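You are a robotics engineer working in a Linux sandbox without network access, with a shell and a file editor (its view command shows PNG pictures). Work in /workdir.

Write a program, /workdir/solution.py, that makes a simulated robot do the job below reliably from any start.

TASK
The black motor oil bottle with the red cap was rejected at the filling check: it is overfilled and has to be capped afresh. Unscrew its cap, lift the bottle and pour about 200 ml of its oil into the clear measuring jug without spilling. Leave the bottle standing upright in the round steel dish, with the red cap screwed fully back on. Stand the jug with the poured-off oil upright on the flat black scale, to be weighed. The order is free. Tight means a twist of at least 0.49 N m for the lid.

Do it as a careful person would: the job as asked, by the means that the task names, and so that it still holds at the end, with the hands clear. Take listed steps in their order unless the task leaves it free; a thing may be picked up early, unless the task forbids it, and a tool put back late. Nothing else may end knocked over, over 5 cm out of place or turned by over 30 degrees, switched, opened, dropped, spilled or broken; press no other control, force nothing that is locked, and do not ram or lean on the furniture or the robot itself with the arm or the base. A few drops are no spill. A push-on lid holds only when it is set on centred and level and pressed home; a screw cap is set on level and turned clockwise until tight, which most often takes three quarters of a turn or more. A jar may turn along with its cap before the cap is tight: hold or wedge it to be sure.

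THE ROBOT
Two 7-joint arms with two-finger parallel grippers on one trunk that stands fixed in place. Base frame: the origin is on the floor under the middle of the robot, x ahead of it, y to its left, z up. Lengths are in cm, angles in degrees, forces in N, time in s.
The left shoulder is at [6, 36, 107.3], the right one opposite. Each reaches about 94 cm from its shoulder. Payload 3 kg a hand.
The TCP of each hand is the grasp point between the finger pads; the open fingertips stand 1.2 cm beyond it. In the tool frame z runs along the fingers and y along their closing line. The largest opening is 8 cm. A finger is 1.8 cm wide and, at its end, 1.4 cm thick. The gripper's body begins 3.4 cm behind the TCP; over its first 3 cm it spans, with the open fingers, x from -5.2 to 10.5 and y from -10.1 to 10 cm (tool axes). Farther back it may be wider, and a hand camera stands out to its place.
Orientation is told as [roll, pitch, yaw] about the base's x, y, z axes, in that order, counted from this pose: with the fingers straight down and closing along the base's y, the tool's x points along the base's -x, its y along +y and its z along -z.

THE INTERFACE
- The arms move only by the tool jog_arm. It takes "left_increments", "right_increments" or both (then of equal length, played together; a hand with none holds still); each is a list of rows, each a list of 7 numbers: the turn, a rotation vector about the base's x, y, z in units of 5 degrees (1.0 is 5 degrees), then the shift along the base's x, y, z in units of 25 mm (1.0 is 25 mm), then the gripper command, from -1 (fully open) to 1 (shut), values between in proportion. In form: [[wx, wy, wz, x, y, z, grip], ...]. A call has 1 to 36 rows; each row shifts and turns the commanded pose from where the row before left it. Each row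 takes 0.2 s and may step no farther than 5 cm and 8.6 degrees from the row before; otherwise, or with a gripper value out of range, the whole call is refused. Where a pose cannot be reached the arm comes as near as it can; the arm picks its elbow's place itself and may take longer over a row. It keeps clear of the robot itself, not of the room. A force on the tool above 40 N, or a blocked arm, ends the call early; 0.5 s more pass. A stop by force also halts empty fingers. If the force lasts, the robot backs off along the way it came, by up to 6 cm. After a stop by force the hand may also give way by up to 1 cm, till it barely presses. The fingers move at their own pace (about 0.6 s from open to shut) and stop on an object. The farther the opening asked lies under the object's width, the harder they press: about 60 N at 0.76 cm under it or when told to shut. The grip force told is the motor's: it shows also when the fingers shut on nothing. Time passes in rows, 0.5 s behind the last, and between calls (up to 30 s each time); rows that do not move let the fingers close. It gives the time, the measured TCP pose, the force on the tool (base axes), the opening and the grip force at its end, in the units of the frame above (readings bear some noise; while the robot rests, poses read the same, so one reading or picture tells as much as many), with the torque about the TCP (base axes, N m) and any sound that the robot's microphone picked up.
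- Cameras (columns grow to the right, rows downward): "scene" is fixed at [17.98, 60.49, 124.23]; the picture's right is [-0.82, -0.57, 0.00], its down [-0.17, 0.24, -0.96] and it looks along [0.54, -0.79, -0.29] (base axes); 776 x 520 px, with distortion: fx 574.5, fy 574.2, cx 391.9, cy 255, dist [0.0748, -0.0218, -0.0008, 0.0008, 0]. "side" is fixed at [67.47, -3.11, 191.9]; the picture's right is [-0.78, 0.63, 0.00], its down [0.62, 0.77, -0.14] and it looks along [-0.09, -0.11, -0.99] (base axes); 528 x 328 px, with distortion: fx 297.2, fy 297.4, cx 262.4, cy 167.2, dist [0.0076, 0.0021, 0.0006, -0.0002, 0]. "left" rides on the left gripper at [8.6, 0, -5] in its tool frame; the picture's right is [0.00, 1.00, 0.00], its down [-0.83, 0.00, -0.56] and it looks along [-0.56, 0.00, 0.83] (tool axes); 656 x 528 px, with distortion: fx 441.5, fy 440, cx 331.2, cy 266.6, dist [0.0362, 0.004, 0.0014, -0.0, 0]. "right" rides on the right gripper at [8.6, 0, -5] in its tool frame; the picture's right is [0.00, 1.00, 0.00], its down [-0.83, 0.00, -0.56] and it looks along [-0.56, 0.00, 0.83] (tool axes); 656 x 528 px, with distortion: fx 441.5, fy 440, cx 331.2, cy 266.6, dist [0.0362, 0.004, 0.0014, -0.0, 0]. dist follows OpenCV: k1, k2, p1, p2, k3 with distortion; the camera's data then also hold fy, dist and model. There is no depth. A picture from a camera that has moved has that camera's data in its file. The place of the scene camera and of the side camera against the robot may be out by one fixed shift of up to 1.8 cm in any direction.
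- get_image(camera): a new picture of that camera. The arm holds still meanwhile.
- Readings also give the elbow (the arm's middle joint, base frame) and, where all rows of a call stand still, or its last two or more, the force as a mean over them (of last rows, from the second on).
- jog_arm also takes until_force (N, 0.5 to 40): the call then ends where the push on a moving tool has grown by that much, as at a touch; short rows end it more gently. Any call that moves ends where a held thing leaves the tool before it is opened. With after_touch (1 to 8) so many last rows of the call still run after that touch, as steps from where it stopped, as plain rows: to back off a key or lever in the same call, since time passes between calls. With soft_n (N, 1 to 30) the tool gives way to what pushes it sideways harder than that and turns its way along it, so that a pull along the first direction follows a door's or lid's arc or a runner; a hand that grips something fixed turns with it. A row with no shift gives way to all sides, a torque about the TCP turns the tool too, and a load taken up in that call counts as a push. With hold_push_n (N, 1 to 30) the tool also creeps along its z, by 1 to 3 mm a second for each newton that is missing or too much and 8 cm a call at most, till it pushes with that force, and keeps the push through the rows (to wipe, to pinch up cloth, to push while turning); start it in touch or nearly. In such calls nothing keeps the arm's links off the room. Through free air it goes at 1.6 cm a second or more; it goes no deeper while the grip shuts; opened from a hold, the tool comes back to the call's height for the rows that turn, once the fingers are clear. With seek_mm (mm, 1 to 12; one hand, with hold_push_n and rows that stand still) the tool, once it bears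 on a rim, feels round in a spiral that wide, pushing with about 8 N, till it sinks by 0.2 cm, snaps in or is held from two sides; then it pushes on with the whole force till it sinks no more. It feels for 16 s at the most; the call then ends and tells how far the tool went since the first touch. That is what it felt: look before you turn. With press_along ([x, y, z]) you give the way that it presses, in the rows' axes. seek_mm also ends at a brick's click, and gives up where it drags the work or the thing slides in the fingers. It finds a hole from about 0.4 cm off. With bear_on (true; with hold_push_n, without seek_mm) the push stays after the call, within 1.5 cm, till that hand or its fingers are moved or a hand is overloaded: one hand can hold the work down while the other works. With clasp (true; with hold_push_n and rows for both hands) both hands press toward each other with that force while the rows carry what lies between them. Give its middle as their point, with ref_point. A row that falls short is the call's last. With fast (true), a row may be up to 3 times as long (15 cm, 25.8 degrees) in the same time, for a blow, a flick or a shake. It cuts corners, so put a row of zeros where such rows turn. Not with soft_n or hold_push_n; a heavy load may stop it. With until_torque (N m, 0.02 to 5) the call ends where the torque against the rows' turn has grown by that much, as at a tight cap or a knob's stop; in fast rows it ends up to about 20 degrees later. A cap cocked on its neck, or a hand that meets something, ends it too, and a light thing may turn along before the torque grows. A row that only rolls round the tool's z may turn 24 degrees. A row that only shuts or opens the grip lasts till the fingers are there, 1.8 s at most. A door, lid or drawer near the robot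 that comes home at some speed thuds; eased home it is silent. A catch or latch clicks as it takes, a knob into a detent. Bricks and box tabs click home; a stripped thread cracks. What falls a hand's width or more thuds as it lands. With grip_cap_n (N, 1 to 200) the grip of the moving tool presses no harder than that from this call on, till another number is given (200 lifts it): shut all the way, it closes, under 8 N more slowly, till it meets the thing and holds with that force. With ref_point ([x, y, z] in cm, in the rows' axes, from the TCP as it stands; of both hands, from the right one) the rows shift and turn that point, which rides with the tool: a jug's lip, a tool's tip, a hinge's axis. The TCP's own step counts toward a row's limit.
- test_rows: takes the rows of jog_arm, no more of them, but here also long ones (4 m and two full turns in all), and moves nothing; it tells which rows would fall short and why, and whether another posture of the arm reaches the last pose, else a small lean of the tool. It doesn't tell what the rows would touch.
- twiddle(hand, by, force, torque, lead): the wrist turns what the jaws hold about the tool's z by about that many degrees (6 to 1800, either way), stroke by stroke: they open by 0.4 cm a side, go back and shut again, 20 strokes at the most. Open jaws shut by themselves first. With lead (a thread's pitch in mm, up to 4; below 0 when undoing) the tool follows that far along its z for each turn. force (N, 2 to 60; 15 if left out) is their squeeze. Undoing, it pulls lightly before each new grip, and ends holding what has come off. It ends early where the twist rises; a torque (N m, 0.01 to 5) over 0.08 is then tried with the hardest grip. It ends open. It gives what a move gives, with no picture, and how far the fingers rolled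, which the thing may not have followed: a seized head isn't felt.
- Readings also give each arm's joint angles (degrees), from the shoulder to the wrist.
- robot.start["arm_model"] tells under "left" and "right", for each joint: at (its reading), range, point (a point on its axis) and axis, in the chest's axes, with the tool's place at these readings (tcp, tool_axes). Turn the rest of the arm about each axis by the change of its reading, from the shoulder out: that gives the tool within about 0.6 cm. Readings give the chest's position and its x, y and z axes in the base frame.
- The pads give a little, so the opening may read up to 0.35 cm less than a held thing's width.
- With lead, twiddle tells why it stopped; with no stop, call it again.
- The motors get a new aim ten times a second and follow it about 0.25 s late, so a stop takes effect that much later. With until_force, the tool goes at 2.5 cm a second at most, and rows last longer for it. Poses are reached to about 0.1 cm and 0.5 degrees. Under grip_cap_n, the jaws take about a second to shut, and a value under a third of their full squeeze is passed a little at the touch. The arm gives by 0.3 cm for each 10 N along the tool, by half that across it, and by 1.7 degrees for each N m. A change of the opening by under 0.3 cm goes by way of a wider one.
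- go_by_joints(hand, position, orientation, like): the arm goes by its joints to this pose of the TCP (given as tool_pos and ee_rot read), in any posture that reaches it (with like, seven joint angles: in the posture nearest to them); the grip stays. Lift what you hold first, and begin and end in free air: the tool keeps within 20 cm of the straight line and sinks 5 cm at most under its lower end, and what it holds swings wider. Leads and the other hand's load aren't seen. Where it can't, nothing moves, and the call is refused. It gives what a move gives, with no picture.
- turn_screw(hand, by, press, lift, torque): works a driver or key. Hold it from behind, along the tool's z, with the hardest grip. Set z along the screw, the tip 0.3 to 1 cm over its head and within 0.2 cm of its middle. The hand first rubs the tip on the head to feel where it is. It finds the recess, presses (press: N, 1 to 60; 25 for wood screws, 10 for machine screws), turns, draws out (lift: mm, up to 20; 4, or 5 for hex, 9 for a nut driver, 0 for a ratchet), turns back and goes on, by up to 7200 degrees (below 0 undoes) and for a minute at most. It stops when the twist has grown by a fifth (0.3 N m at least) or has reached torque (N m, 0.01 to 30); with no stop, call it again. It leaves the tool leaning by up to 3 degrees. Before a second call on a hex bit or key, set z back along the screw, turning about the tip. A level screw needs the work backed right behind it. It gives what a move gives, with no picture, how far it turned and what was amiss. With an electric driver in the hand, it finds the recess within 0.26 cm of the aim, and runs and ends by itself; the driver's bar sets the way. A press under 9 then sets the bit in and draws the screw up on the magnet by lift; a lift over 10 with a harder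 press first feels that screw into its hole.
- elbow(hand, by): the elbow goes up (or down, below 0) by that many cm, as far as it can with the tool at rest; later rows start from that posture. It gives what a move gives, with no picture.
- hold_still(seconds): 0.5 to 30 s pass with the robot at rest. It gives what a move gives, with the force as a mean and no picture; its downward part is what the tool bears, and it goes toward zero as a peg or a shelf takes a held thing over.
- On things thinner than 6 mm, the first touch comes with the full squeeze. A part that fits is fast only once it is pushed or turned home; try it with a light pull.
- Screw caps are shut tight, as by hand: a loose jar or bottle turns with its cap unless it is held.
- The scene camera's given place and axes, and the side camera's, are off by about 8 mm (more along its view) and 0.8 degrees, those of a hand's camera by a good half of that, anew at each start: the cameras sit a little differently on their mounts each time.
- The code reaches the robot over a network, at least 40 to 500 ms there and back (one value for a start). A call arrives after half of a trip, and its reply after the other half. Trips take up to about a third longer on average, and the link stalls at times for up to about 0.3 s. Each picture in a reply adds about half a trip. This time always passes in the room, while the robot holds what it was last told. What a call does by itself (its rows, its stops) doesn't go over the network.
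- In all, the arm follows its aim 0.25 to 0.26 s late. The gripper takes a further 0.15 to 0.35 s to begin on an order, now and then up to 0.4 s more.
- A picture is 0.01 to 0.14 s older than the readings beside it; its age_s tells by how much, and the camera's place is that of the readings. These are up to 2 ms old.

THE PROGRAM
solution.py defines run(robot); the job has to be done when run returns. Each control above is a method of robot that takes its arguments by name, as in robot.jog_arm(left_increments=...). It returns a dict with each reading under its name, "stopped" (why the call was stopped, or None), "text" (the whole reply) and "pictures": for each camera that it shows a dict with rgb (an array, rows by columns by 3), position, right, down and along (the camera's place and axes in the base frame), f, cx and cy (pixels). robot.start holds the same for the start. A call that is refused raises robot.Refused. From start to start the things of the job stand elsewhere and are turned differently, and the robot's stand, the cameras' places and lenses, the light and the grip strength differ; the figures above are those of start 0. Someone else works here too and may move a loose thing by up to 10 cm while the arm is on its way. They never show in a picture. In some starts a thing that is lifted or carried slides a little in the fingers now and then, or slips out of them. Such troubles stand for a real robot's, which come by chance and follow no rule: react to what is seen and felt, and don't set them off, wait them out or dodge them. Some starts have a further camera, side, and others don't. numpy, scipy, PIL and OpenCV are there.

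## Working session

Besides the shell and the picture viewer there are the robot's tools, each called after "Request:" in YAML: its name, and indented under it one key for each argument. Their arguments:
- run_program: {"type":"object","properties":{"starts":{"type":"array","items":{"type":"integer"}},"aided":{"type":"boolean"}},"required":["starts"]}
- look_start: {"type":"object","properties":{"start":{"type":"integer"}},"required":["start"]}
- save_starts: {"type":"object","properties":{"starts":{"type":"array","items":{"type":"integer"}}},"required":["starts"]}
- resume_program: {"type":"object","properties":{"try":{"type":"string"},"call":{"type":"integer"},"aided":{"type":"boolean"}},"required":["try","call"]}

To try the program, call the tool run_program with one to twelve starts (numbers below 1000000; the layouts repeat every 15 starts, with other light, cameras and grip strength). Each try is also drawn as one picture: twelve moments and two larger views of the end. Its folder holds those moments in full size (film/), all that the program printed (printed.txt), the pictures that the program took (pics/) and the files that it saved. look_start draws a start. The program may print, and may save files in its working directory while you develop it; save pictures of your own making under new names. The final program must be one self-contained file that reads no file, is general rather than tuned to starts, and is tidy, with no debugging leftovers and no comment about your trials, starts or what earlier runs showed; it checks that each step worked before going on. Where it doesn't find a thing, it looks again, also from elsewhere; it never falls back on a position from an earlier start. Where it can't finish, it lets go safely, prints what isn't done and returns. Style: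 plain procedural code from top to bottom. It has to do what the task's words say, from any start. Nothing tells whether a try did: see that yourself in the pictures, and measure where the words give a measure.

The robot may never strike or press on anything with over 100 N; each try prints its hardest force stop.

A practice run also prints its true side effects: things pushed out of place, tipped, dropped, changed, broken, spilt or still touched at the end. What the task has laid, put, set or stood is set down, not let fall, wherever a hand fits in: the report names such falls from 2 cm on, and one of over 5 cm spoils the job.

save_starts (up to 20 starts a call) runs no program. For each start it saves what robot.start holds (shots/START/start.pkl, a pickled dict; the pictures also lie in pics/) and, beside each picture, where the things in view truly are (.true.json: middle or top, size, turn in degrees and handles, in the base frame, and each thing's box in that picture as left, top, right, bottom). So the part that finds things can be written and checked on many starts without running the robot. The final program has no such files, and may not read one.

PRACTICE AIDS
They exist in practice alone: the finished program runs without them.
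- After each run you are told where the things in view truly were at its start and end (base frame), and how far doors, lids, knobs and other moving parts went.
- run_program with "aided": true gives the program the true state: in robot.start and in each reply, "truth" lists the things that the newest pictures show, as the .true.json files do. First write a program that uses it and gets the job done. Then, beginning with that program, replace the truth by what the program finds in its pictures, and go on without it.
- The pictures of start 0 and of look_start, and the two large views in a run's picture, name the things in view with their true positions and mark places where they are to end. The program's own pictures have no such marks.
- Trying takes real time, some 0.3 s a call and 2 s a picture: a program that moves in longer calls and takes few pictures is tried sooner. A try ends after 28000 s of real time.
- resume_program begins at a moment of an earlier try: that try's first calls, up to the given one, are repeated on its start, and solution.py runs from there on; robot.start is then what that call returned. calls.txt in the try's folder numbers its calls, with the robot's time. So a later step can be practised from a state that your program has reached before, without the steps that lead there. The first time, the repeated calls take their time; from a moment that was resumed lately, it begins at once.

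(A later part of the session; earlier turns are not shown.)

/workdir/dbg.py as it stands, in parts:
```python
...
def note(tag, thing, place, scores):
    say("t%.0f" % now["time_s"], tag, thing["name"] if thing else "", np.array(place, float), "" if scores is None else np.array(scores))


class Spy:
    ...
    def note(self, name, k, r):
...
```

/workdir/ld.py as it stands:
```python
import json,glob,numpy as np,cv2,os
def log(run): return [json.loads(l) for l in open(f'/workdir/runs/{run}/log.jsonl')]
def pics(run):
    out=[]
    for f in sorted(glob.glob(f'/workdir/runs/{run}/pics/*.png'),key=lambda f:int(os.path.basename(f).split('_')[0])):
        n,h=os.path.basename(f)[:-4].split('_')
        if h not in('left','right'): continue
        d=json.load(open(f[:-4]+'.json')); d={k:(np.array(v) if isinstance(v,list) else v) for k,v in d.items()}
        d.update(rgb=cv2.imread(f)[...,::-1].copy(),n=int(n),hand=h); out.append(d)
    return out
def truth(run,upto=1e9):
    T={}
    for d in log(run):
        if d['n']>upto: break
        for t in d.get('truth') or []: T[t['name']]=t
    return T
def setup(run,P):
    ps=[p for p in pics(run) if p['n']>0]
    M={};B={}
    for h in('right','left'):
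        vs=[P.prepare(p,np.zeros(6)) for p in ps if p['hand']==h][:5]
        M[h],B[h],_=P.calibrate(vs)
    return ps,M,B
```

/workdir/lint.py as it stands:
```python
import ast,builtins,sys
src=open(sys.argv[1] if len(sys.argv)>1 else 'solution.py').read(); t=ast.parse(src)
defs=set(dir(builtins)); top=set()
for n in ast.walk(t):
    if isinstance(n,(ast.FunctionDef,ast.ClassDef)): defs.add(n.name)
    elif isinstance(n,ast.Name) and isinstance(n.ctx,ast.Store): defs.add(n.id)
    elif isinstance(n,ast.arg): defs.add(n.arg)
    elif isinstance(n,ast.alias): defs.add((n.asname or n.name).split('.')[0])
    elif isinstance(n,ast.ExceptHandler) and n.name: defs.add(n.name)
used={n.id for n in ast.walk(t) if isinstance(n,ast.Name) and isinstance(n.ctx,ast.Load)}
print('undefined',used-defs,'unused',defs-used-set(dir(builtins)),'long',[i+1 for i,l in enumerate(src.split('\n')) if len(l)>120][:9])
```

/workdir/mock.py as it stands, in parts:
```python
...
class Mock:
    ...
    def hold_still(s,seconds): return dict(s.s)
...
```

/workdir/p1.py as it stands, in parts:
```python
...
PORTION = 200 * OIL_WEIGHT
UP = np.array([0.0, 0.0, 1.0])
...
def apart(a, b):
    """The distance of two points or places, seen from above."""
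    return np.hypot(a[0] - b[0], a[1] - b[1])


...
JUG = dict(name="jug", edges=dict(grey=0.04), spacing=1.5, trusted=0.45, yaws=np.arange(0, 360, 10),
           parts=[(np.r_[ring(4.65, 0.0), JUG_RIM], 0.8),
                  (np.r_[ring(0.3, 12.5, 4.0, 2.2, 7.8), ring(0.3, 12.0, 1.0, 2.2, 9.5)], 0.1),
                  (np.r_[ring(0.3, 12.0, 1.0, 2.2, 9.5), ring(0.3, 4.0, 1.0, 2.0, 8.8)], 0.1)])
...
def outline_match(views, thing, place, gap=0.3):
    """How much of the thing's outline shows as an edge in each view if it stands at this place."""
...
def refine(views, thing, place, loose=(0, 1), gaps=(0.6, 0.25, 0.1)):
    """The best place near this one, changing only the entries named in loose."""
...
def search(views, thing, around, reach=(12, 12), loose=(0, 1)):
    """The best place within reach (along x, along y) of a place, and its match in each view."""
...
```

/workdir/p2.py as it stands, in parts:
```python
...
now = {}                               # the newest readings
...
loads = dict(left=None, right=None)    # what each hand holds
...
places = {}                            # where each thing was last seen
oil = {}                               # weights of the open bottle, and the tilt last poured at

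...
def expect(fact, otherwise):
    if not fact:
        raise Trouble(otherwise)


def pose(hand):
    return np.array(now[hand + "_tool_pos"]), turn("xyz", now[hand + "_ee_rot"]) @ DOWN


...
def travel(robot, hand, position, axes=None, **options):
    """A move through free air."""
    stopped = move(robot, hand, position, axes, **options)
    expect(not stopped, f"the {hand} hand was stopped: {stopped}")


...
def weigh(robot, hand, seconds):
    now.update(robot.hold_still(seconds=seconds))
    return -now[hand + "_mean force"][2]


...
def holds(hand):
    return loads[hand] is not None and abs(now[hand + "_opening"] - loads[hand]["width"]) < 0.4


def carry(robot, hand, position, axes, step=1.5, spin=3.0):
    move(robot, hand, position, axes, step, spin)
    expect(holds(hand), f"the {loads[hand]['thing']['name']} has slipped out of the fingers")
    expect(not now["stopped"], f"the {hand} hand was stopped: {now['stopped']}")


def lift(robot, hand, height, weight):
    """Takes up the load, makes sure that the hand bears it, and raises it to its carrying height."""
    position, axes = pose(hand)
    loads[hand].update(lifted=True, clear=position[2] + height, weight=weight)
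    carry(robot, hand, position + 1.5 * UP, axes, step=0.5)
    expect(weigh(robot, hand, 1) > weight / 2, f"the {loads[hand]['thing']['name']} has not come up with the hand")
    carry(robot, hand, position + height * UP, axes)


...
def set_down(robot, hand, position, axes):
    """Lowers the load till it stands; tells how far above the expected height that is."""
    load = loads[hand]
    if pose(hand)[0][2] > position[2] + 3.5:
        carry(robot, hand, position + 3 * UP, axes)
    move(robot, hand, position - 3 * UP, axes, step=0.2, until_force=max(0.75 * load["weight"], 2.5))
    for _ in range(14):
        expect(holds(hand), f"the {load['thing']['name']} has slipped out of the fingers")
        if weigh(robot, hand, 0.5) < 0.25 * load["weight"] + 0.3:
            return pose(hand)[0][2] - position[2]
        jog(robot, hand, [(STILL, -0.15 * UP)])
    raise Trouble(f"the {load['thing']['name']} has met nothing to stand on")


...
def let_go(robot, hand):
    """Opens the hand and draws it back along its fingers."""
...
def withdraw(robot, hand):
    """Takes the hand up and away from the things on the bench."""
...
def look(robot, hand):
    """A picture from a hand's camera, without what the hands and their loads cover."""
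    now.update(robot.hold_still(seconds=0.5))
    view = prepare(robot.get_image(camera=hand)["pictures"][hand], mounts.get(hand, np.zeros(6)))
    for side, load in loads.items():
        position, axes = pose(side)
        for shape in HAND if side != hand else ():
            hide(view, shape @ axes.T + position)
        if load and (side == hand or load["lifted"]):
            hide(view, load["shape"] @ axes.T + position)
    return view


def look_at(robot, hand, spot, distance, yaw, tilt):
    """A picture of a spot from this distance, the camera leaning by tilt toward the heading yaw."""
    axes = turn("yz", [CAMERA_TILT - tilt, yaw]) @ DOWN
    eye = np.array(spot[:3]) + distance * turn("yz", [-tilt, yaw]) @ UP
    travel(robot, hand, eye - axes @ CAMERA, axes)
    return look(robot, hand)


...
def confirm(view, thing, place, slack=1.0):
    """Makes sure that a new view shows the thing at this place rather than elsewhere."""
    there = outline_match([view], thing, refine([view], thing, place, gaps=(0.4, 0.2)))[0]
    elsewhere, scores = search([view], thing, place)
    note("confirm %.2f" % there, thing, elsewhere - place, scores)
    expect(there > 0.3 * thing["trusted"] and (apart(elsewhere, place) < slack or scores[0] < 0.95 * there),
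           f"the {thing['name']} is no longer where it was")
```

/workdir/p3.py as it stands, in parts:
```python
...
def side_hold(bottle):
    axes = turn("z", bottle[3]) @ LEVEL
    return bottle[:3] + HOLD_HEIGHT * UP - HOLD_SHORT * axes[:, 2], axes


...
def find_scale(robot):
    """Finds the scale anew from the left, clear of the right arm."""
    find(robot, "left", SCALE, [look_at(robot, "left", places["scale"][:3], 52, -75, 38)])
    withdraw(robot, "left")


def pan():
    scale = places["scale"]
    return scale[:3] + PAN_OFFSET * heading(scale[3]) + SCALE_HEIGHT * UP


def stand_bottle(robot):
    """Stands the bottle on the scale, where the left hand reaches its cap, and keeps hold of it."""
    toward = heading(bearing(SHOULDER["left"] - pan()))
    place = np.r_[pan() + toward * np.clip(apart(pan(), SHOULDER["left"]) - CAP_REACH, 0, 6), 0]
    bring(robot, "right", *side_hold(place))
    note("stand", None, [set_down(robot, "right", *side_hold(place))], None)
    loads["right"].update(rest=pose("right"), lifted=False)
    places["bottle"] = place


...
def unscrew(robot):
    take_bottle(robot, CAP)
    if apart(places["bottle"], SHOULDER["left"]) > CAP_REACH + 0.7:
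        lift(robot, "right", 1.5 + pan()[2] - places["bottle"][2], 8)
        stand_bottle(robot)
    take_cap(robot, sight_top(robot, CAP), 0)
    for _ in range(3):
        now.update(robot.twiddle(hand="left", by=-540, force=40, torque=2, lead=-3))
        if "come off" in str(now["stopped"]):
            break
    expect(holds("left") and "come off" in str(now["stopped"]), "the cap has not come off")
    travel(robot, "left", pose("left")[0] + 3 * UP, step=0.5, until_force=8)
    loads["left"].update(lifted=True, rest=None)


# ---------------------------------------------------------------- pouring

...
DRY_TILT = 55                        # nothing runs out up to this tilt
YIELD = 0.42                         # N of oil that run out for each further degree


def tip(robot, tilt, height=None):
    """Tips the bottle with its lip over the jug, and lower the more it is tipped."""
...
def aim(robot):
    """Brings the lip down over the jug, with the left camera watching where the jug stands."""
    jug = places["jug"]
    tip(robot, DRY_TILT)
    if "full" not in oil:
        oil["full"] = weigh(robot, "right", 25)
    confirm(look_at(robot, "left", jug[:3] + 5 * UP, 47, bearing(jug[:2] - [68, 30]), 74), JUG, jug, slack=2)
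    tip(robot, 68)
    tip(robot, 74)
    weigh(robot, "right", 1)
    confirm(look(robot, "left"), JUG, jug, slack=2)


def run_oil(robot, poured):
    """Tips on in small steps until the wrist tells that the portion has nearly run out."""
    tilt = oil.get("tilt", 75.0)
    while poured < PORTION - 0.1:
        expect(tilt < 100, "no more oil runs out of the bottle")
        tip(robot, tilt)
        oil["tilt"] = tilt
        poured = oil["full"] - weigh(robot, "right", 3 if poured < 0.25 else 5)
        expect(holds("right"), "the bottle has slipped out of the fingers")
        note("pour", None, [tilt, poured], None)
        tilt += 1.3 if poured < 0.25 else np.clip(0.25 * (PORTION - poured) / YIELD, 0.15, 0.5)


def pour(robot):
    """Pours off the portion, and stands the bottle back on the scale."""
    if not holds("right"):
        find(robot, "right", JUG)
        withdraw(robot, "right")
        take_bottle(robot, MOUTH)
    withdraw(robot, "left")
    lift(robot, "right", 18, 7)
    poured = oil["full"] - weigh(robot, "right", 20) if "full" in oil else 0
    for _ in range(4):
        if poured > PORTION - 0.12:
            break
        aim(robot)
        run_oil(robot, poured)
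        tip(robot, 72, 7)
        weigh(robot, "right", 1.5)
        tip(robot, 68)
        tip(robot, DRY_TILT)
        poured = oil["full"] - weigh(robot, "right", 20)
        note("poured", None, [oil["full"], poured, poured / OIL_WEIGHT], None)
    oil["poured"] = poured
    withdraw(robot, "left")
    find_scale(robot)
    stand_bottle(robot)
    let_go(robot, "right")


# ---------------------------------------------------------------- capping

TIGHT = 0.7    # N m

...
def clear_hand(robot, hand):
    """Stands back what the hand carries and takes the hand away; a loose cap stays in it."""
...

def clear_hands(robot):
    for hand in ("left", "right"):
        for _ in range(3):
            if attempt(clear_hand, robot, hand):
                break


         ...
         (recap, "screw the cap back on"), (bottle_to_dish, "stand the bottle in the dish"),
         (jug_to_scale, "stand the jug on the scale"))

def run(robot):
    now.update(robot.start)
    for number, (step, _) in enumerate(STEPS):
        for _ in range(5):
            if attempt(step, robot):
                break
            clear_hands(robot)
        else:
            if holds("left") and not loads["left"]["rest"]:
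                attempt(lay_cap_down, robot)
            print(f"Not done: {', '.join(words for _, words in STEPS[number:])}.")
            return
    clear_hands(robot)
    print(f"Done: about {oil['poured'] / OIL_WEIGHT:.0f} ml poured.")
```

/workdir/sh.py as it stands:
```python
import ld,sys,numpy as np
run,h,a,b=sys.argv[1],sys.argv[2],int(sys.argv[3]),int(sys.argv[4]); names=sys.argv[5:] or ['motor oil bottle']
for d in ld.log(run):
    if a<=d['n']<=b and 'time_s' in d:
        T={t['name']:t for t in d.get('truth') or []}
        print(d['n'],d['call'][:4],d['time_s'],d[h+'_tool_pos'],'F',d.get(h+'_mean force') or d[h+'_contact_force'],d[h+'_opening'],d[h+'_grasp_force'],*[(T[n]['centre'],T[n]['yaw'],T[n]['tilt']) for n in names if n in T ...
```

```bash
cd /workdir && python - <<'EOF'
import re
def sub(f,a,b):
    s=open(f).read(); assert s.count(a)==1,(f,a,s.count(a)); open(f,'w').write(s.replace(a,b))
sub('p2.py','''    there = outline_match([view], thing, refine([view], thing, place, gaps=(0.4, 0.2)))[0]
    elsewhere, scores = search([view], thing, place)
    note("confirm %.2f" % there, thing, elsewhere - place, scores)
    expect(there > 0.3 * thing["trusted"] and (apart(elsewhere, place) < slack or scores[0] < 0.95 * there),
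           f"the {thing['name']} is no longer where it was")
''','''    near = refine([view], thing, place, gaps=(0.4, 0.2))
    there, rival = outline_match([view], thing, near)[0], search([view], thing, place)[1][0]
    note("confirm", thing, near - place, [there, rival])
    expect(apart(near, place) < slack and there > max(0.2 * thing["trusted"], 0.7 * rival),
           f"the {thing['name']} is not seen where it should be")
''')
sub('p2.py','''    loads[hand].update(lifted=True, clear=position[2] + height, weight=weight)
    carry(robot, hand, position + 1.5 * UP, axes, step=0.5)
    expect(weigh(robot, hand, 1) > weight / 2, f"the {loads[hand]['thing']['name']} has not come up with the hand")
''','''    loads[hand].update(lifted=True, clear=position[2] + 1.5, weight=weight)
    carry(robot, hand, position + 1.5 * UP, axes, step=0.5)
    expect(weigh(robot, hand, 1) > weight / 2, f"the {loads[hand]['thing']['name']} has not come up with the hand")
    loads[hand].update(clear=position[2] + height)
''')
sub('p3.py','''    note("stand", None, [set_down(robot, "right", *side_hold(place))], None)
''','''    set_down(robot, "right", *side_hold(place))
''')
sub('p3.py','''    travel(robot, "left", pose("left")[0] + 3 * UP, step=0.5, until_force=8)
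    loads["left"].update(lifted=True, rest=None)
''','''    travel(robot, "left", pose("left")[0] + 3 * UP, step=0.5, until_force=8)
    loads["left"].update(lifted=True, rest=None)
    withdraw(robot, "left")
    expect(holds("left"), "the cap has slipped out of the fingers")
''')
sub('p3.py','''YIELD = 0.42                         # N of oil that run out for each further degree
''','''YIELD = 0.38                         # N of oil that run out for each further degree
ENOUGH = PORTION - 0.14              # the rest runs out while the bottle is tipped back
''')
sub('p3.py','''JUG, jug, slack=2)
    tip(robot, 68)
    tip(robot, 74)
    weigh(robot, "right", 1)
    confirm(look(robot, "left"), JUG, jug, slack=2)
''','''JUG, jug, slack=2.5)
    tip(robot, 68)
    tip(robot, 74)
    confirm(look(robot, "left"), JUG, jug, slack=2.5)
    note("lever", None, [now["right_moment"] @ pose("right")[1][:, 2]], None)
    expect(abs(now["right_moment"] @ pose("right")[1][:, 2]) < 0.33, "the bottle has slid in the fingers")
''')
s=open('p3.py').read()
a=s.index('def run_oil'); b=s.index('def pour(')
s=s[:a]+'''def run_oil(robot, poured):
    """Tips on in ever smaller steps until the wrist's smoothed readings tell that enough has run out."""
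    try:
        while poured < ENOUGH:
            step = np.clip(0.3 * (PORTION - poured) / YIELD, 0.15, 1.0)
            expect(oil["tilt"] < 100, "no more oil runs out of the bottle")
            oil["tilt"] += step
            tip(robot, oil["tilt"])
            poured += YIELD * step
            poured += 0.35 * (oil["full"] - weigh(robot, "right", 1.5) - poured)
            note("pour", None, [oil["tilt"], oil["full"] + now["right_mean force"][2], poured], None)
    finally:
        tip(robot, 72, 7)
        weigh(robot, "right", 1.5)
        tip(robot, 68)
        tip(robot, DRY_TILT)


'''+s[b:]
open('p3.py','w').write(s)
sub('p3.py','''    withdraw(robot, "left")
    lift(robot, "right", 18, 7)
''','''        withdraw(robot, "left")
    lift(robot, "right", 18, 7)
''')
sub('p3.py','''        if poured > PORTION - 0.12:
            break
        aim(robot)
        run_oil(robot, poured)
        tip(robot, 72, 7)
        weigh(robot, "right", 1.5)
        tip(robot, 68)
        tip(robot, DRY_TILT)
''','''        if poured >= ENOUGH:
            break
        aim(robot)
        run_oil(robot, poured)
''')
sub('p2.py','''oil = {}                               # weights of the open bottle, and the tilt last poured at''',
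'''oil = {}                               # the full bottle's weight, the weight poured and the tilt reached''')
sub('p3.py','''        oil["full"] = weigh(robot, "right", 25)
''','''        oil.update(full=weigh(robot, "right", 25), tilt=75.0)
''')
sub('p3.py','''    let_go(robot, "right")
    withdraw(robot, "right")
    for yaw in (-75, -30):
        v = look_at(robot, "left", pan() + 7 * UP, 45, yaw, 42)
        note("final", JUG, *search([v], JUG, places["jug"], (4, 4)))
''','''

def leave_jug(robot):
    """Takes the hands off and looks at the jug, which on the black scale shows by its brightness."""
    clear_hand(robot, "right")
    view = look_at(robot, "left", pan() + 7 * UP, 45, -75, 42)
    confirm(view, dict(JUG, edges=dict(grey=0.04, dark=-0.3)), places["jug"], slack=2.5)
    clear_hand(robot, "left")
''')
sub('p3.py','''         (jug_to_scale, "stand the jug on the scale"))''','''         (jug_to_scale, "stand the jug on the scale"), (leave_jug, "see the jug stand free"))''')
sub('p3.py','''    clear_hands(robot)
    print(f"Done''','''    print(f"Done''')
sub('p3.py','''    load = loads[hand]
    if load and (load["rest"]''','''    now.update(robot.hold_still(seconds=0.5))
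    load = loads[hand]
    if load and (load["rest"]''')
EOF
cat > build.sh <<'EOF'
# sh build.sh [clean]
cd /workdir
cat p1.py p2.py p3.py | grep -v '^ *note(' > final.py
if [ "$1" = clean ]; then cp final.py solution.py; else cat p1.py p2.py p3.py dbg.py > solution.py; fi
python lint.py final.py; grep -n "note" final.py
EOF
sh build.sh; sed -n '/^def aim/,/^# .* capping/p' p3.py; grep -n "right_moment" runs/015_start40/log.jsonl | head -1 | cut -c1-100; cat mock.py | head -60
```

```text
undefined set() unused {'_', 'run'} long []
325:    """Shuts the hand on a thing and notes how it lies in the hand and where it was taken from."""
def aim(robot):
    """Brings the lip down over the jug, with the left camera watching where the jug stands."""
    jug = places["jug"]
    tip(robot, DRY_TILT)
    if "full" not in oil:
        oil.update(full=weigh(robot, "right", 25), tilt=75.0)
    confirm(look_at(robot, "left", jug[:3] + 5 * UP, 47, bearing(jug[:2] - [68, 30]), 74), JUG, jug, slack=2.5)
    tip(robot, 68)
    tip(robot, 74)
    confirm(look(robot, "left"), JUG, jug, slack=2.5)
    note("lever", None, [now["right_moment"] @ pose("right")[1][:, 2]], None)
    expect(abs(now["right_moment"] @ pose("right")[1][:, 2]) < 0.33, "the bottle has slid in the fingers")


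def run_oil(robot, poured):
    """Tips on in ever smaller steps until the wrist's smoothed readings tell that enough has run out."""
    try:
        while poured < ENOUGH:
            step = np.clip(0.3 * (PORTION - poured) / YIELD, 0.15, 1.0)
            expect(oil["tilt"] < 100, "no more oil runs out of the bottle")
            oil["tilt"] += step
            tip(robot, oil["tilt"])
            poured += YIELD * step
            poured += 0.35 * (oil["full"] - weigh(robot, "right", 1.5) - poured)
            note("pour", None, [oil["tilt"], oil["full"] + now["right_mean force"][2], poured], None)
    finally:
        tip(robot, 72, 7)
        weigh(robot, "right", 1.5)
        tip(robot, 68)
        tip(robot, DRY_TILT)


def pour(robot):
    """Pours off the portion, and stands the bottle back on the scale."""
    if not holds("right"):
        find(robot, "right", JUG)
        withdraw(robot, "right")
        take_bottle(robot, MOUTH)
        withdraw(robot, "left")
    lift(robot, "right", 18, 7)
    poured = oil["full"] - weigh(robot, "right", 20) if "full" in oil else 0
    for _ in range(4):
        if poured >= ENOUGH:
            break
        aim(robot)
        run_oil(robot, poured)
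        poured = oil["full"] - weigh(robot, "right", 20)
        note("poured", None, [oil["full"], poured, poured / OIL_WEIGHT], None)
    oil["poured"] = poured
    withdraw(robot, "left")
    find_scale(robot)
    stand_bottle(robot)
    let_go(robot, "right")


# ---------------------------------------------------------------- capping
1:{"stopped": null, "time_s": 0.0, "left_tool_pos": [61.7, 28.61, 120.85], "left_ee_rot": [0.0, 0.0,
import pickle,numpy as np,json,glob
from scipy.spatial.transform import Rotation as Rot
class Mock:
    class Refused(Exception): pass
    def __init__(s,n=0):
        s.start=pickle.load(open(f'/workdir/shots/{n}/start.pkl','rb')); T={}
        for f in glob.glob(f'/workdir/shots/{n}/pics/*.true.json'):
            for t in json.load(open(f))['things']: T[t['name']]=t
        s.start['truth']=list(T.values()); s.s={k:v for k,v in s.start.items() if k not in('pictures','truth','arm_model')}
    def jog_arm(s,**k):
        for h in('left','right'):
            for r in k.get(h+'_increments',[]):
                json.dumps(r); assert np.linalg.norm(r[:3])*5<=8.6 and np.linalg.norm(r[3:6])*2.5<=5 and abs(r[6])<=1,r
                s.s[h+'_tool_pos']=list(np.array(s.s[h+'_tool_pos'])+2.5*np.array(r[3:6]))
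                s.s[h+'_ee_rot']=list((Rot.from_rotvec(5*np.array(r[:3]),degrees=True)*Rot.from_euler('xyz',s.s[h+'_ee_rot'],degrees=True)).as_euler('xyz',degrees=True))
        return dict(s.s)
    def hold_still(s,seconds): return dict(s.s)
    def go_by_joints(s,hand,position,orientation,like=None):
        json.dumps([position,orientation,like]); s.s[hand+'_tool_pos']=position; s.s[hand+'_ee_rot']=orientation; return dict(s.s)
    def get_image(s,camera): return dict(pictures={camera:s.start['pictures'][camera]},truth=s.start['truth'],text='',stopped=None)
```

Request:
run_program:
  starts: [108,109,110,111]

```text
start 108: the program ran to its end; ended at 566 s after 263 calls; force stops 0; side effects: none; picture: runs/016_start108/film.png
truly, at the start (base frame, cm): motor oil bottle middle [72.0, 5.0, 92.9], turned 0.0 degrees; measuring jug middle [73.1, -17.8, 87.2], turned -63.0 degrees; parts dish top [64.8, 34.4, 81.4], turned -119.0 degrees; parts scale pan top [71.8, 5.0, 81.8], turned -90.0 degrees; lid middle [72.0, 5.0, 103.3], turned 0.0 degrees
truly, at the end (base frame, cm): motor oil bottle middle [64.7, 34.4, 92.5], turned 2.0 degrees; measuring jug middle [72.9, 3.9, 89.0], turned -33.0 degrees; parts dish top [64.8, 34.4, 81.4], turned -119.0 degrees; parts scale pan top [71.8, 5.0, 81.8], turned -90.0 degrees; lid middle [64.7, 34.4, 103.0], turned 179.0 degrees; steel parts dish middle [64.8, 34.4, 82.1], turned -119.0 degrees
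truly, parts that move: crankshaft turns from 0 (shut) to 360 (open) degrees: 0 at the start, 0 to 0 on the way, 0 at the end; engine spark plug turns from 0 (shut) to 360 (open) degrees: 0 at the start, 0 to 0 on the way, 0 at the end; parts scale tare button slides from 0 (shut) to 2 (open) mm: -0 at the start, -0 to -0 on the way, -0 at the end; battery pack latch turns from 0 (shut) to 14 (open) degrees: -0 at the start, -0 to -0 on the way, -0 at the end
Done: about 207 ml poured.
CLOCK 3941 565.9

start 109: the program ran to its end; ended at 566 s after 334 calls; force stops 0; side effects: none; picture: runs/016_start109/film.png
truly, at the start (base frame, cm): motor oil bottle middle [77.0, 0.0, 92.9], turned 0.0 degrees; measuring jug middle [72.0, -21.2, 87.2], turned -102.0 degrees; parts dish top [74.9, 31.8, 81.4], turned 172.0 degrees; parts scale pan top [76.8, 0.0, 81.8], turned -90.0 degrees; lid middle [77.0, 0.0, 103.3], turned 0.0 degrees
truly, at the end (base frame, cm): motor oil bottle middle [71.8, 2.3, 92.9], turned 0.0 degrees; measuring jug middle [72.0, -21.2, 87.2], turned -102.0 degrees; parts dish top [74.9, 31.8, 81.4], turned 172.0 degrees; parts scale pan top [76.8, 0.0, 81.8], turned -90.0 degrees; lid middle [67.6, 26.8, 81.1], turned 69.0 degrees; steel parts dish middle [74.9, 31.8, 82.1], turned 172.0 degrees
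truly, parts that move: parts scale tare button slides from 0 (shut) to 2 (open) mm: -0 at the start, -0 to -0 on the way, -0 at the end; battery pack latch turns from 0 (shut) to 14 (open) degrees: -0 at the start, -0 to -0 on the way, -0 at the end
pour: the left hand was stopped: stopped in row 8 (left hand): the held thing left the tool; the commanded pose is now the measured one
recap: the bottle is not to be seen standing
recap: the bottle is not to be seen standing
recap: the bottle is not to be seen standing
recap: the bottle is not to be seen standing
recap: the bottle is not to be seen standing
Not done: screw the cap back on, stand the bottle in the dish, stand the jug on the scale, see the jug stand free.
CLOCK 3347 565.7

start 110: the program ran to its end; ended at 517 s after 257 calls; force stops 0; side effects: none; picture: runs/016_start110/film.png
truly, at the start (base frame, cm): motor oil bottle middle [72.0, 5.0, 92.9], turned 0.0 degrees; measuring jug middle [72.0, -28.8, 87.2], turned 110.0 degrees; parts dish top [65.5, 46.4, 81.4], turned -78.0 degrees; parts scale pan top [71.8, 5.0, 81.8], turned -90.0 degrees; lid middle [72.0, 5.0, 103.3], turned 0.0 degrees; parts scale tare button middle [61.4, -0.5, 81.9], slid to -0.0 (shut 0.0, open 0.2); parts scale middle [70.0, 5.0, 80.9], turned -90.0 degrees
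truly, at the end (base frame, cm): motor oil bottle middle [65.5, 46.4, 92.5], turned 0.0 degrees; measuring jug middle [70.5, 5.6, 89.0], turned 149.0 degrees; parts dish top [65.5, 46.4, 81.4], turned -78.0 degrees; parts scale pan top [71.8, 5.0, 81.8], turned -90.0 degrees; lid middle [65.5, 46.4, 103.0], turned 179.0 degrees; steel parts dish middle [65.5, 46.4, 82.1], turned -78.0 degrees
truly, parts that move: parts scale tare button slides from 0 (shut) to 2 (open) mm: -0 at the start, -0 to -0 on the way, -0 at the end; crankshaft turns from 0 (shut) to 360 (open) degrees: 0 at the start, 0 to 0 on the way, 0 at the end; engine spark plug turns from 0 (shut) to 360 (open) degrees: 0 at the start, 0 to 0 on the way, 0 at the end; battery pack latch turns from 0 (shut) to 14 (open) degrees: -0 at the start, -0 to -0 on the way, -0 at the end
Done: about 203 ml poured.
CLOCK 3569 516.6

start 111: the program ran to its end; ended at 490 s after 263 calls; force stops 0; side effects: none; picture: runs/016_start111/film.png
truly, at the start (base frame, cm): motor oil bottle middle [77.0, 5.0, 92.9], turned 0.0 degrees; measuring jug middle [72.4, -25.1, 87.2], turned 86.0 degrees; parts dish top [76.9, 24.3, 81.4], turned 90.0 degrees; parts scale pan top [76.8, 5.0, 81.8], turned -90.0 degrees; lid middle [77.0, 5.0, 103.3], turned 0.0 degrees
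truly, at the end (base frame, cm): motor oil bottle middle [76.8, 24.3, 92.5], turned -1.0 degrees; measuring jug middle [75.4, 5.9, 89.0], turned 141.0 degrees; parts dish top [76.9, 24.3, 81.4], turned 90.0 degrees; parts scale pan top [76.8, 5.0, 81.8], turned -90.0 degrees; lid middle [76.8, 24.3, 103.0], turned 179.0 degrees
truly, parts that move: crankshaft turns from 0 (shut) to 360 (open) degrees: 0 at the start, 0 to 0 on the way, 0 at the end; engine spark plug turns from 0 (shut) to 360 (open) degrees: 0 at the start, 0 to 0 on the way, 0 at the end; parts scale tare button slides from 0 (shut) to 2 (open) mm: -0 at the start, -0 to -0 on the way, -0 at the end; battery pack latch turns from 0 (shut) to 14 (open) degrees: -0 at the start, -0 to -0 on the way, -0 at the end
Done: about 198 ml poured.
CLOCK 3480 489.5
```

```bash
cd /workdir; cut -c1-190 runs/016_start109/notes.txt | head -90; python sh.py 016_start109 left 60 100 | cut -c1-220; ls runs/016_start109/pics | wc -l
```

```text
t16 find jug [ 72.33 -19.7   80.19 257.51] [0.82 0.53 0.61 0.53 0.59]
t45 find dish [74.88 31.66 80.23  0.  ] [0.77 0.73 0.55 0.48 0.77]
t45 find scale [75.04 -0.23 80.23 -0.3 ] [0.2  0.4  0.54 0.57 0.54]
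   [32] SHORT ['left hand out of reach, approached as far as the arm can: row 12 (row 12: the arm is stretched; short by 1.0 cm and 5.0 degrees)']
t57 find_bottle cap [77.01  0.06 82.04 -0.3 ] [0.99 0.92]
t57 bottle bottle [77.01  0.06 82.04 -0.5 ] [0.36 0.25]
t69 confirm cap [ 0.06 -0.08  0.    0.  ] [0.91 0.9 ]
t74 confirm cap [ 0.05 -0.07  0.    0.  ] [0.91 0.91]
   [53 t83] stop jog_arm stopped in row 11 (right hand): the force on the tool changed by as much as was asked; the commanded pose now lies on the row's line, as far along as 
t93 sight cap [71.94  2.26 81.97  0.  ] [0.55 0.96]
t97 confirm cap [-0.03  0.04  0.    0.  ] [0.59 0.58]
   [69 t136] stop twiddle it has come off its thread and is still held
t182 confirm jug [-0.06  0.69  0.    0.  ] [0.55 0.58]
t188 confirm jug [0.07 0.47 0.   0.  ] [0.29 0.33]
t188 lever  [-0.15] 
t192 pour  [76.   -0.04  0.23] 
t194 pour  [77.   -0.28  0.3 ] 
t197 pour  [78.    0.16  0.5 ] 
t200 pour  [78.95  0.32  0.67] 
t203 pour  [79.77  0.38  0.77] 
t206 pour  [80.51  0.59  0.89] 
t209 pour  [81.15  0.97  1.08] 
t212 pour  [81.65  1.1   1.21] 
t214 pour  [82.05  1.23  1.31] 
t217 pour  [82.36  1.47  1.44] 
t220 pour  [82.56  1.72  1.59] 
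t248 poured  [  8.36   1.81 212.08] 
   [112 t250] stop jog_arm stopped in row 8 (left hand): the held thing left the tool; the commanded pose is now the measured one
   [112] SOUND None ['heard: thud']
t250 TROUBLE the left hand was stopped: stopped in row 8 (left hand): the held thing left the tool; the commanded pose is now the measured one  [] 
t256 ease  [ 0.04 -0.1   0.1 ] 
   [126 t277] stop jog_arm stopped in row 18 (right hand): the force on the tool changed by as much as was asked; the commanded pose now lies on the row's line, as far along as 
t286 ease  [-0.22 -0.02 -0.1 ] 
t302 find jug [ 72.37 -19.69  80.19 259.48] [0.69]
t312 find_bottle bottle's mouth [72.06  2.18 81.98  0.  ] [0.99 0.83]
t312 bottle bottle [72.06  2.18 81.98  0.3 ] [0.36 0.21]
t324 confirm bottle's mouth [0.07 0.01 0.   0.  ] [0.86 0.85]
t329 confirm bottle's mouth [0.07 0.   0.   0.  ] [0.88 0.87]
t365 find scale [74.93 -0.3  80.23 -0.02] [0.6]
   [173 t376] stop jog_arm stopped in row 18 (right hand): the force on the tool changed by as much as was asked; the commanded pose now lies on the row's line, as far along as 
t385 ease  [-0.09  0.01 -0.19] 
t395 find_bottle cap [80.38  1.1  81.42  0.  ] [0.27 0.02]
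t402 find_bottle cap [ 81.23 -12.68  73.97   0.  ] [ 0.31 -0.01]
   [195] SHORT ['left hand out of reach, approached as far as the arm can: row 4 (row 4: the arm is stretched; short by 2.1 cm and 5.0 degrees)']
t408 find_bottle cap [ 82.82 -12.3   72.95   0.  ] [0.  0.4]
t415 find_bottle cap [64.12 23.27 69.68  0.  ] [ 0.57 -0.03]
t415 TROUBLE the bottle is not to be seen standing  [] 
t436 find_bottle cap [80.42  1.07 81.45  0.  ] [0.26 0.01]
t442 find_bottle cap [81.38 -7.02 77.55  0.  ] [-0.    0.31]
   [227] SHORT ['left hand out of reach, approached as far as the arm can: row 4 (row 4: the arm is stretched; short by 1.9 cm and 4.0 degrees)']
t449 find_bottle cap [83.85 -1.59 79.67  0.  ] [0.31 0.03]
t456 find_bottle cap [64.16 23.3  69.61  0.  ] [ 0.55 -0.03]
t456 TROUBLE the bottle is not to be seen standing  [] 
t470 find_bottle cap [80.74  0.13 80.42  0.  ] [0.27 0.01]
t476 find_bottle cap [74.89 -6.67 79.58  0.  ] [0.29 0.01]
   [257] SHORT ['left hand out of reach, approached as far as the arm can: row 4 (row 4: the arm is stretched; short by 1.9 cm and 4.0 degrees)']
t483 find_bottle cap [83.85 -1.62 79.56  0.  ] [0.32 0.02]
t490 find_bottle cap [64.15 23.3  69.56  0.  ] [ 0.56 -0.03]
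t490 TROUBLE the bottle is not to be seen standing  [] 
t504 find_bottle cap [ 92.28 -21.8   59.63   0.  ] [0.43 0.41]
t510 find_bottle cap [ 81.02 -12.47  74.28   0.  ] [ 0.3  -0.01]
   [287] SHORT ['left hand out of reach, approached as far as the arm can: row 4 (row 4: the arm is stretched; short by 2.2 cm and 5.0 degrees)']
t517 find_bottle cap [ 82.48 -12.13  73.4    0.  ] [0.01 0.39]
t523 find_bottle cap [ 92.23 -21.46  59.77   0.  ] [0.47 0.44]
t523 TROUBLE the bottle is not to be seen standing  [] 
t539 find_bottle cap [80.61  0.8  81.07  0.  ] [0.26 0.01]
t545 find_bottle cap [77.86 -9.04 76.2   0.  ] [ 0.31 -0.  ]
   [317] SHORT ['left hand out of reach, approached as far as the arm can: row 4 (row 4: the arm is stretched; short by 1.9 cm and 4.0 degrees)']
t552 find_bottle cap [83.77 -1.56 79.64  0.  ] [0.31 0.02]
t558 find_bottle cap [64.11 23.26 69.67  0.  ] [ 0.56 -0.03]
t558 TROUBLE the bottle is not to be seen standing  [] 
60 jog_ 91.7 [70.96, 3.9, 111.93] F [0.3, 0.0, 0.0] 8.0 0.1  
61 hold 92.8 [70.97, 3.91, 111.95] F [-0.1, 0.18, 0.06] 8.0 0.0  
63 jog_ 95.4 [71.97, 2.18, 106.63] F [-0.3, 0.4, 0.2] 8.0 0.1  
64 jog_ 96.2 [71.88, 2.29, 106.51] F [-1.2, 0.3, -0.2] 8.0 0.1  
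65 hold 97.3 [71.87, 2.28, 106.53] F [-0.27, -0.06, -0.1] 8.0 0.1  
67 jog_ 99.4 [71.88, 2.26, 103.48] F [0.1, 0.3, 0.1] 8.0 0.0  
68 jog_ 101.3 [71.88, 2.27, 103.48] F [0.1, 0.09, -0.08] 3.81 59.6  
69 twid 135.5 [71.84, 2.26, 104.53] F [0.5, -0.5, -0.2] 3.82 35.6 it has come off its thread and is still held 
70 jog_ 137.3 [71.88, 2.31, 107.4] F [0.5, 0.5, -0.7] 3.81 59.1  
71 jog_ 139.4 [71.85, 2.22, 114.14] F [-0.5, -0.1, -1.0] 3.81 59.7  
72 jog_ 142.2 [55.07, 32.01, 120.02] F [-0.3, 0.3, 0.4] 3.81 59.6  
73 jog_ 143.4 [55.1, 31.99, 120.0] F [0.3, -0.4, 0.0] 3.81 58.8  
74 hold 145.0 [55.1, 31.99, 120.0] F [0.04, 0.02, -0.34] 3.81 58.6  
75 jog_ 148.0 [55.1, 31.99, 120.0] F [0.3, 0.5, 0.3] 3.81 59.0  
76 jog_ 152.6 [55.09, 31.99, 120.01] F [-0.8, -0.3, 0.6] 3.81 58.9  
77 hold 178.2 [55.1, 31.99, 120.0] F [0.04, 0.0, -0.06] 3.81 59.1  
78 jog_ 181.3 [69.15, 15.54, 99.86] F [0.5, -0.4, 0.4] 3.81 59.3  
79 hold 182.4 [69.14, 15.57, 99.89] F [0.15, 0.2, 0.0] 3.81 59.4  
81 jog_ 184.9 [69.14, 15.57, 99.89] F [-0.1, 0.2, 0.4] 3.81 58.8  
82 jog_ 186.7 [69.14, 15.58, 99.88] F [0.8, 0.4, 0.2] 3.81 59.0  
83 hold 187.7 [69.14, 15.58, 99.88] F [-0.04, 0.29, -0.17] 3.81 58.6  
85 jog_ 189.4 [69.15, 15.57, 99.88] F [-0.4, -0.2, 0.8] 3.81 59.4  
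86 hold 191.5 [69.14, 15.57, 99.88] F [0.04, 0.01, 0.09] 3.81 59.4  
87 jog_ 192.3 [69.14, 15.57, 99.88] F [-0.2, -0.3, -0.3] 3.81 58.9  
88 hold 194.4 [69.14, 15.58, 99.88] F [0.03, 0.08, -0.3] 3.81 59.2  
89 jog_ 195.1 [69.15, 15.58, 99.88] F [-0.2, 0.2, -0.1] 3.81 58.9  
90 hold 197.2 [69.14, 15.57, 99.88] F [-0.17, -0.05, -0.01] 3.81 59.5  
91 jog_ 198.0 [69.14, 15.57, 99.89] F [0.0, 0.3, -0.2] 3.81 59.3  
92 hold 200.1 [69.14, 15.58, 99.89] F [-0.04, -0.27, -0.11] 3.81 59.6  
93 jog_ 200.9 [69.14, 15.58, 99.88] F [-0.2, -0.3, 0.1] 3.81 59.0  
94 hold 203.0 [69.14, 15.58, 99.89] F [0.19, 0.15, -0.05] 3.81 58.8  
95 jog_ 203.8 [69.13, 15.58, 99.89] F [0.0, -0.2, 0.2] 3.81 59.2  
96 hold 205.9 [69.14, 15.58, 99.89] F [0.07, -0.19, -0.08] 3.81 58.9  
97 jog_ 206.7 [69.14, 15.58, 99.88] F [-0.3, 0.6, 0.4] 3.81 58.9  
98 hold 208.7 [69.14, 15.58, 99.89] F [-0.06, 0.08, -0.04] 3.81 58.9  
99 jog_ 209.5 [69.14, 15.58, 99.88] F [0.0, 0.4, -0.4] 3.81 58.9  
100 hold 211.6 [69.14, 15.58, 99.89] F [0.05, -0.09, 0.01] 3.81 59.0  
138
```

View /workdir/runs/016_start109/film.png

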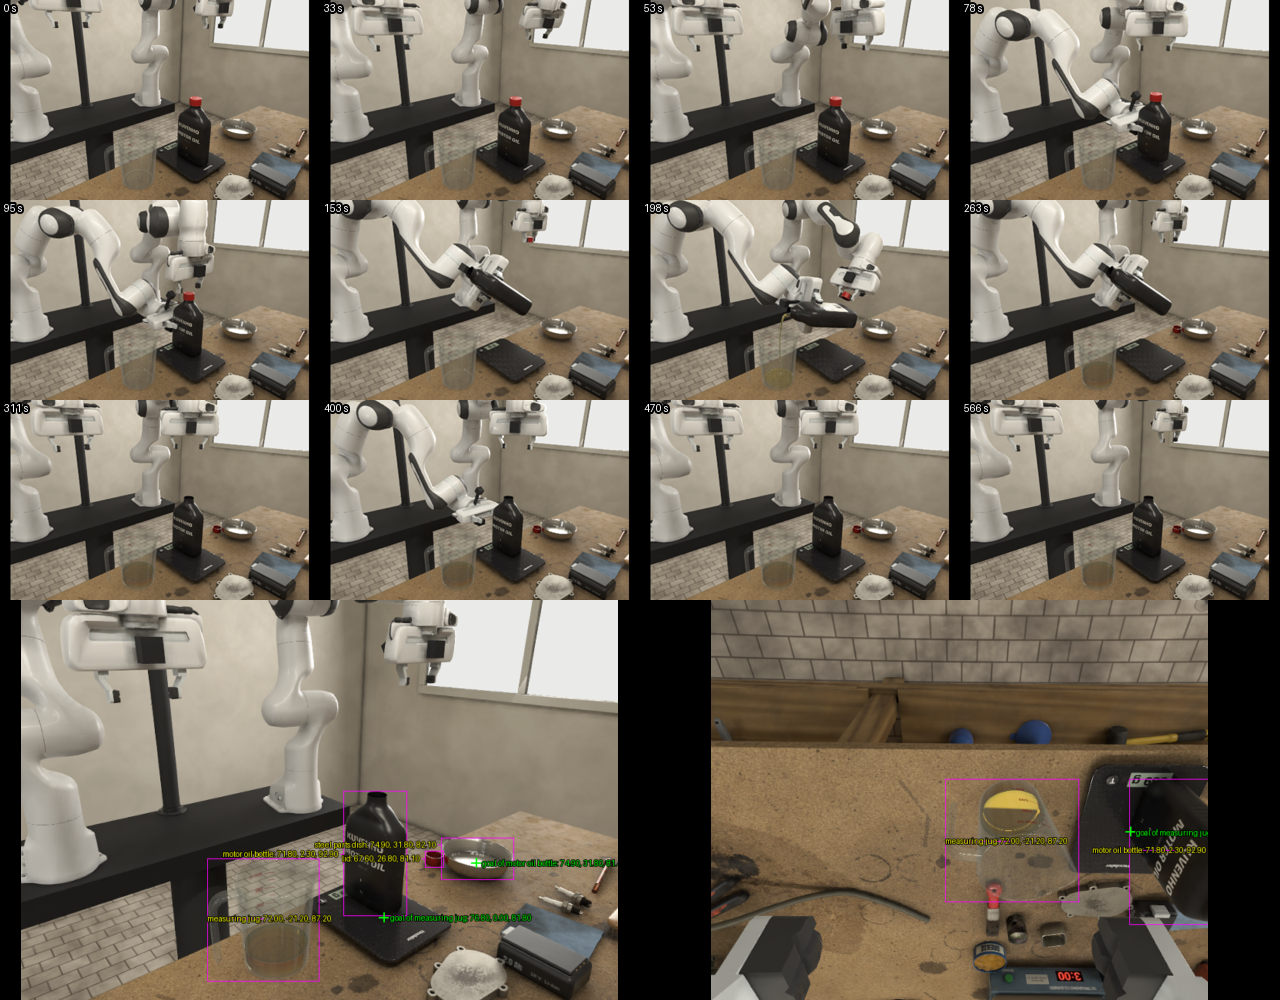

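```bash
cd /workdir && python sh.py 016_start109 left 106 124 | cut -c1-220; python - <<'EOF'
import ld,cv2,numpy as np
L=ld.log('016_start109')
for d in L:
    if d['n'] in (78,111,112): print(d['n'],d['args'],d['left_ee_rot'],d['left_joint angles'],d['right_tool_pos'],d['extra'])
ps=ld.pics('016_start109'); G=[d['n'] for d in L if d['call']=='get_image']
ps=[p for p in ps if p['n']>0]
print([(g,p['n'],p['hand']) for g,p in zip(G,ps)][14:40])
sel=[p for g,p in zip(G,ps) if p['hand']=='left' and g in (66,80,84)]+[p for g,p in zip(G,ps) if p['hand']=='left' and 160<g<205][:5]
ims=[cv2.resize(p['rgb'],None,fx=.7,fy=.7) for p in sel]
while len(ims)%4: ims.append(ims[0]*0)
cv2.imwrite('v/drop.png',np.vstack([np.hstack(ims[i:i+4]) for i in range(0,len(ims),4)])[...,::-1])
EOF
sed -n 110,114p runs/016_start109/calls.txt | cut -c1-250
```

```text
106 hold 220.4 [69.14, 15.58, 99.89] F [-0.03, 0.09, -0.11] 3.81 59.0  
107 jog_ 221.8 [69.13, 15.58, 99.89] F [0.4, 0.0, -0.8] 3.81 59.2  
108 hold 223.8 [69.14, 15.58, 99.89] F [-0.23, 0.16, -0.15] 3.81 59.1  
109 jog_ 225.4 [69.14, 15.57, 99.89] F [-0.1, -0.2, 0.1] 3.81 59.5  
110 jog_ 227.0 [69.14, 15.58, 99.88] F [-0.1, 0.3, 0.2] 3.81 58.9  
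111 hold 247.6 [69.14, 15.57, 99.89] F [0.03, -0.03, -0.09] 3.81 59.3  
112 jog_ 249.7 [69.2, 15.56, 110.28] F [0.0, 0.2, 0.4] 0.0 45.6 stopped in row 8 (left hand): the held thing left the tool; the commanded pose is now the  ['heard: thud']
113 hold 250.8 [69.22, 15.55, 110.13] F [-0.18, 0.15, 0.15] 0.0 45.5  
114 jog_ 252.2 [69.26, 15.55, 110.1] F [-0.2, -0.03, 0.01] 4.46 0.1  
115 jog_ 253.3 [69.21, 15.63, 110.12] F [0.04, 0.06, 0.05] 5.24 0.1  
116 hold 255.9 [69.21, 15.63, 110.12] F [0.04, -0.1, 0.1] 5.24 0.0  
117 jog_ 257.1 [69.23, 15.62, 110.11] F [0.22, -0.1, -0.11] 6.85 0.1  
118 jog_ 259.1 [69.12, 17.57, 112.46] F [0.1, 0.3, 1.0] 6.85 0.0  
119 jog_ 260.1 [68.76, 20.02, 115.39] F [0.1, 0.4, 0.1] 6.85 0.0  
120 jog_ 263.2 [54.98, 32.12, 120.02] F [-0.9, 0.3, 0.5] 7.97 0.1  
121 jog_ 264.0 [54.99, 32.11, 120.01] F [0.01, -0.17, -0.17] 7.97 0.1  
122 hold 265.1 [54.99, 32.11, 120.01] F [0.17, 0.22, -0.02] 7.97 0.1  
123 jog_ 266.1 [54.99, 32.1, 120.01] F [-0.8, 0.3, -0.2] 7.97 0.0  
124 jog_ 270.7 [54.99, 32.11, 120.01] F [0.8, -0.2, 0.0] 7.97 0.0  
78 {'left_increments': 12} [0.2, -40.3, -85.1] [24.2, 21.7, -15.8, 105.7, 56.6, 56.9, -109.3] [73.24, -6.36, 108.23] []
111 {'seconds': 20} [0.1, -40.2, -85.1] [24.2, 21.7, -15.8, 105.7, 56.5, 56.9, -109.2] [73.22, -6.39, 108.3] []
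112 {'left_increments': 8} [0.3, -40.3, -85.1] [23.6, 15.0, -16.2, 100.7, 49.5, 64.0, -99.2] [73.2, -6.4, 108.3] ['heard: thud']
[(59, 72, 'left'), (62, 75, 'left'), (66, 80, 'left'), (80, 99, 'left'), (84, 104, 'left'), (142, 169, 'right'), (146, 173, 'left'), (149, 177, 'left'), (156, 184, 'left'), (159, 188, 'left'), (169, 199, 'left'), (185, 216, 'left'), (188, 219, 'left'), (191, 222, 'left'), (194, 226, 'left'), (197, 229, 'left'), (200, 232, 'left'), (203, 235, 'left'), (206, 238, 'left'), (217, 250, 'left'), (220, 253, 'left'), (223, 256, 'left'), (226, 259, 'left'), (229, 263, 'left'), (232, 266, 'left'), (235, 269, 'left')]
110 227.0 s jog_arm
111 247.6 s hold_still
112 249.7 s jog_arm
113 250.8 s hold_still
114 252.2 s jog_arm
```

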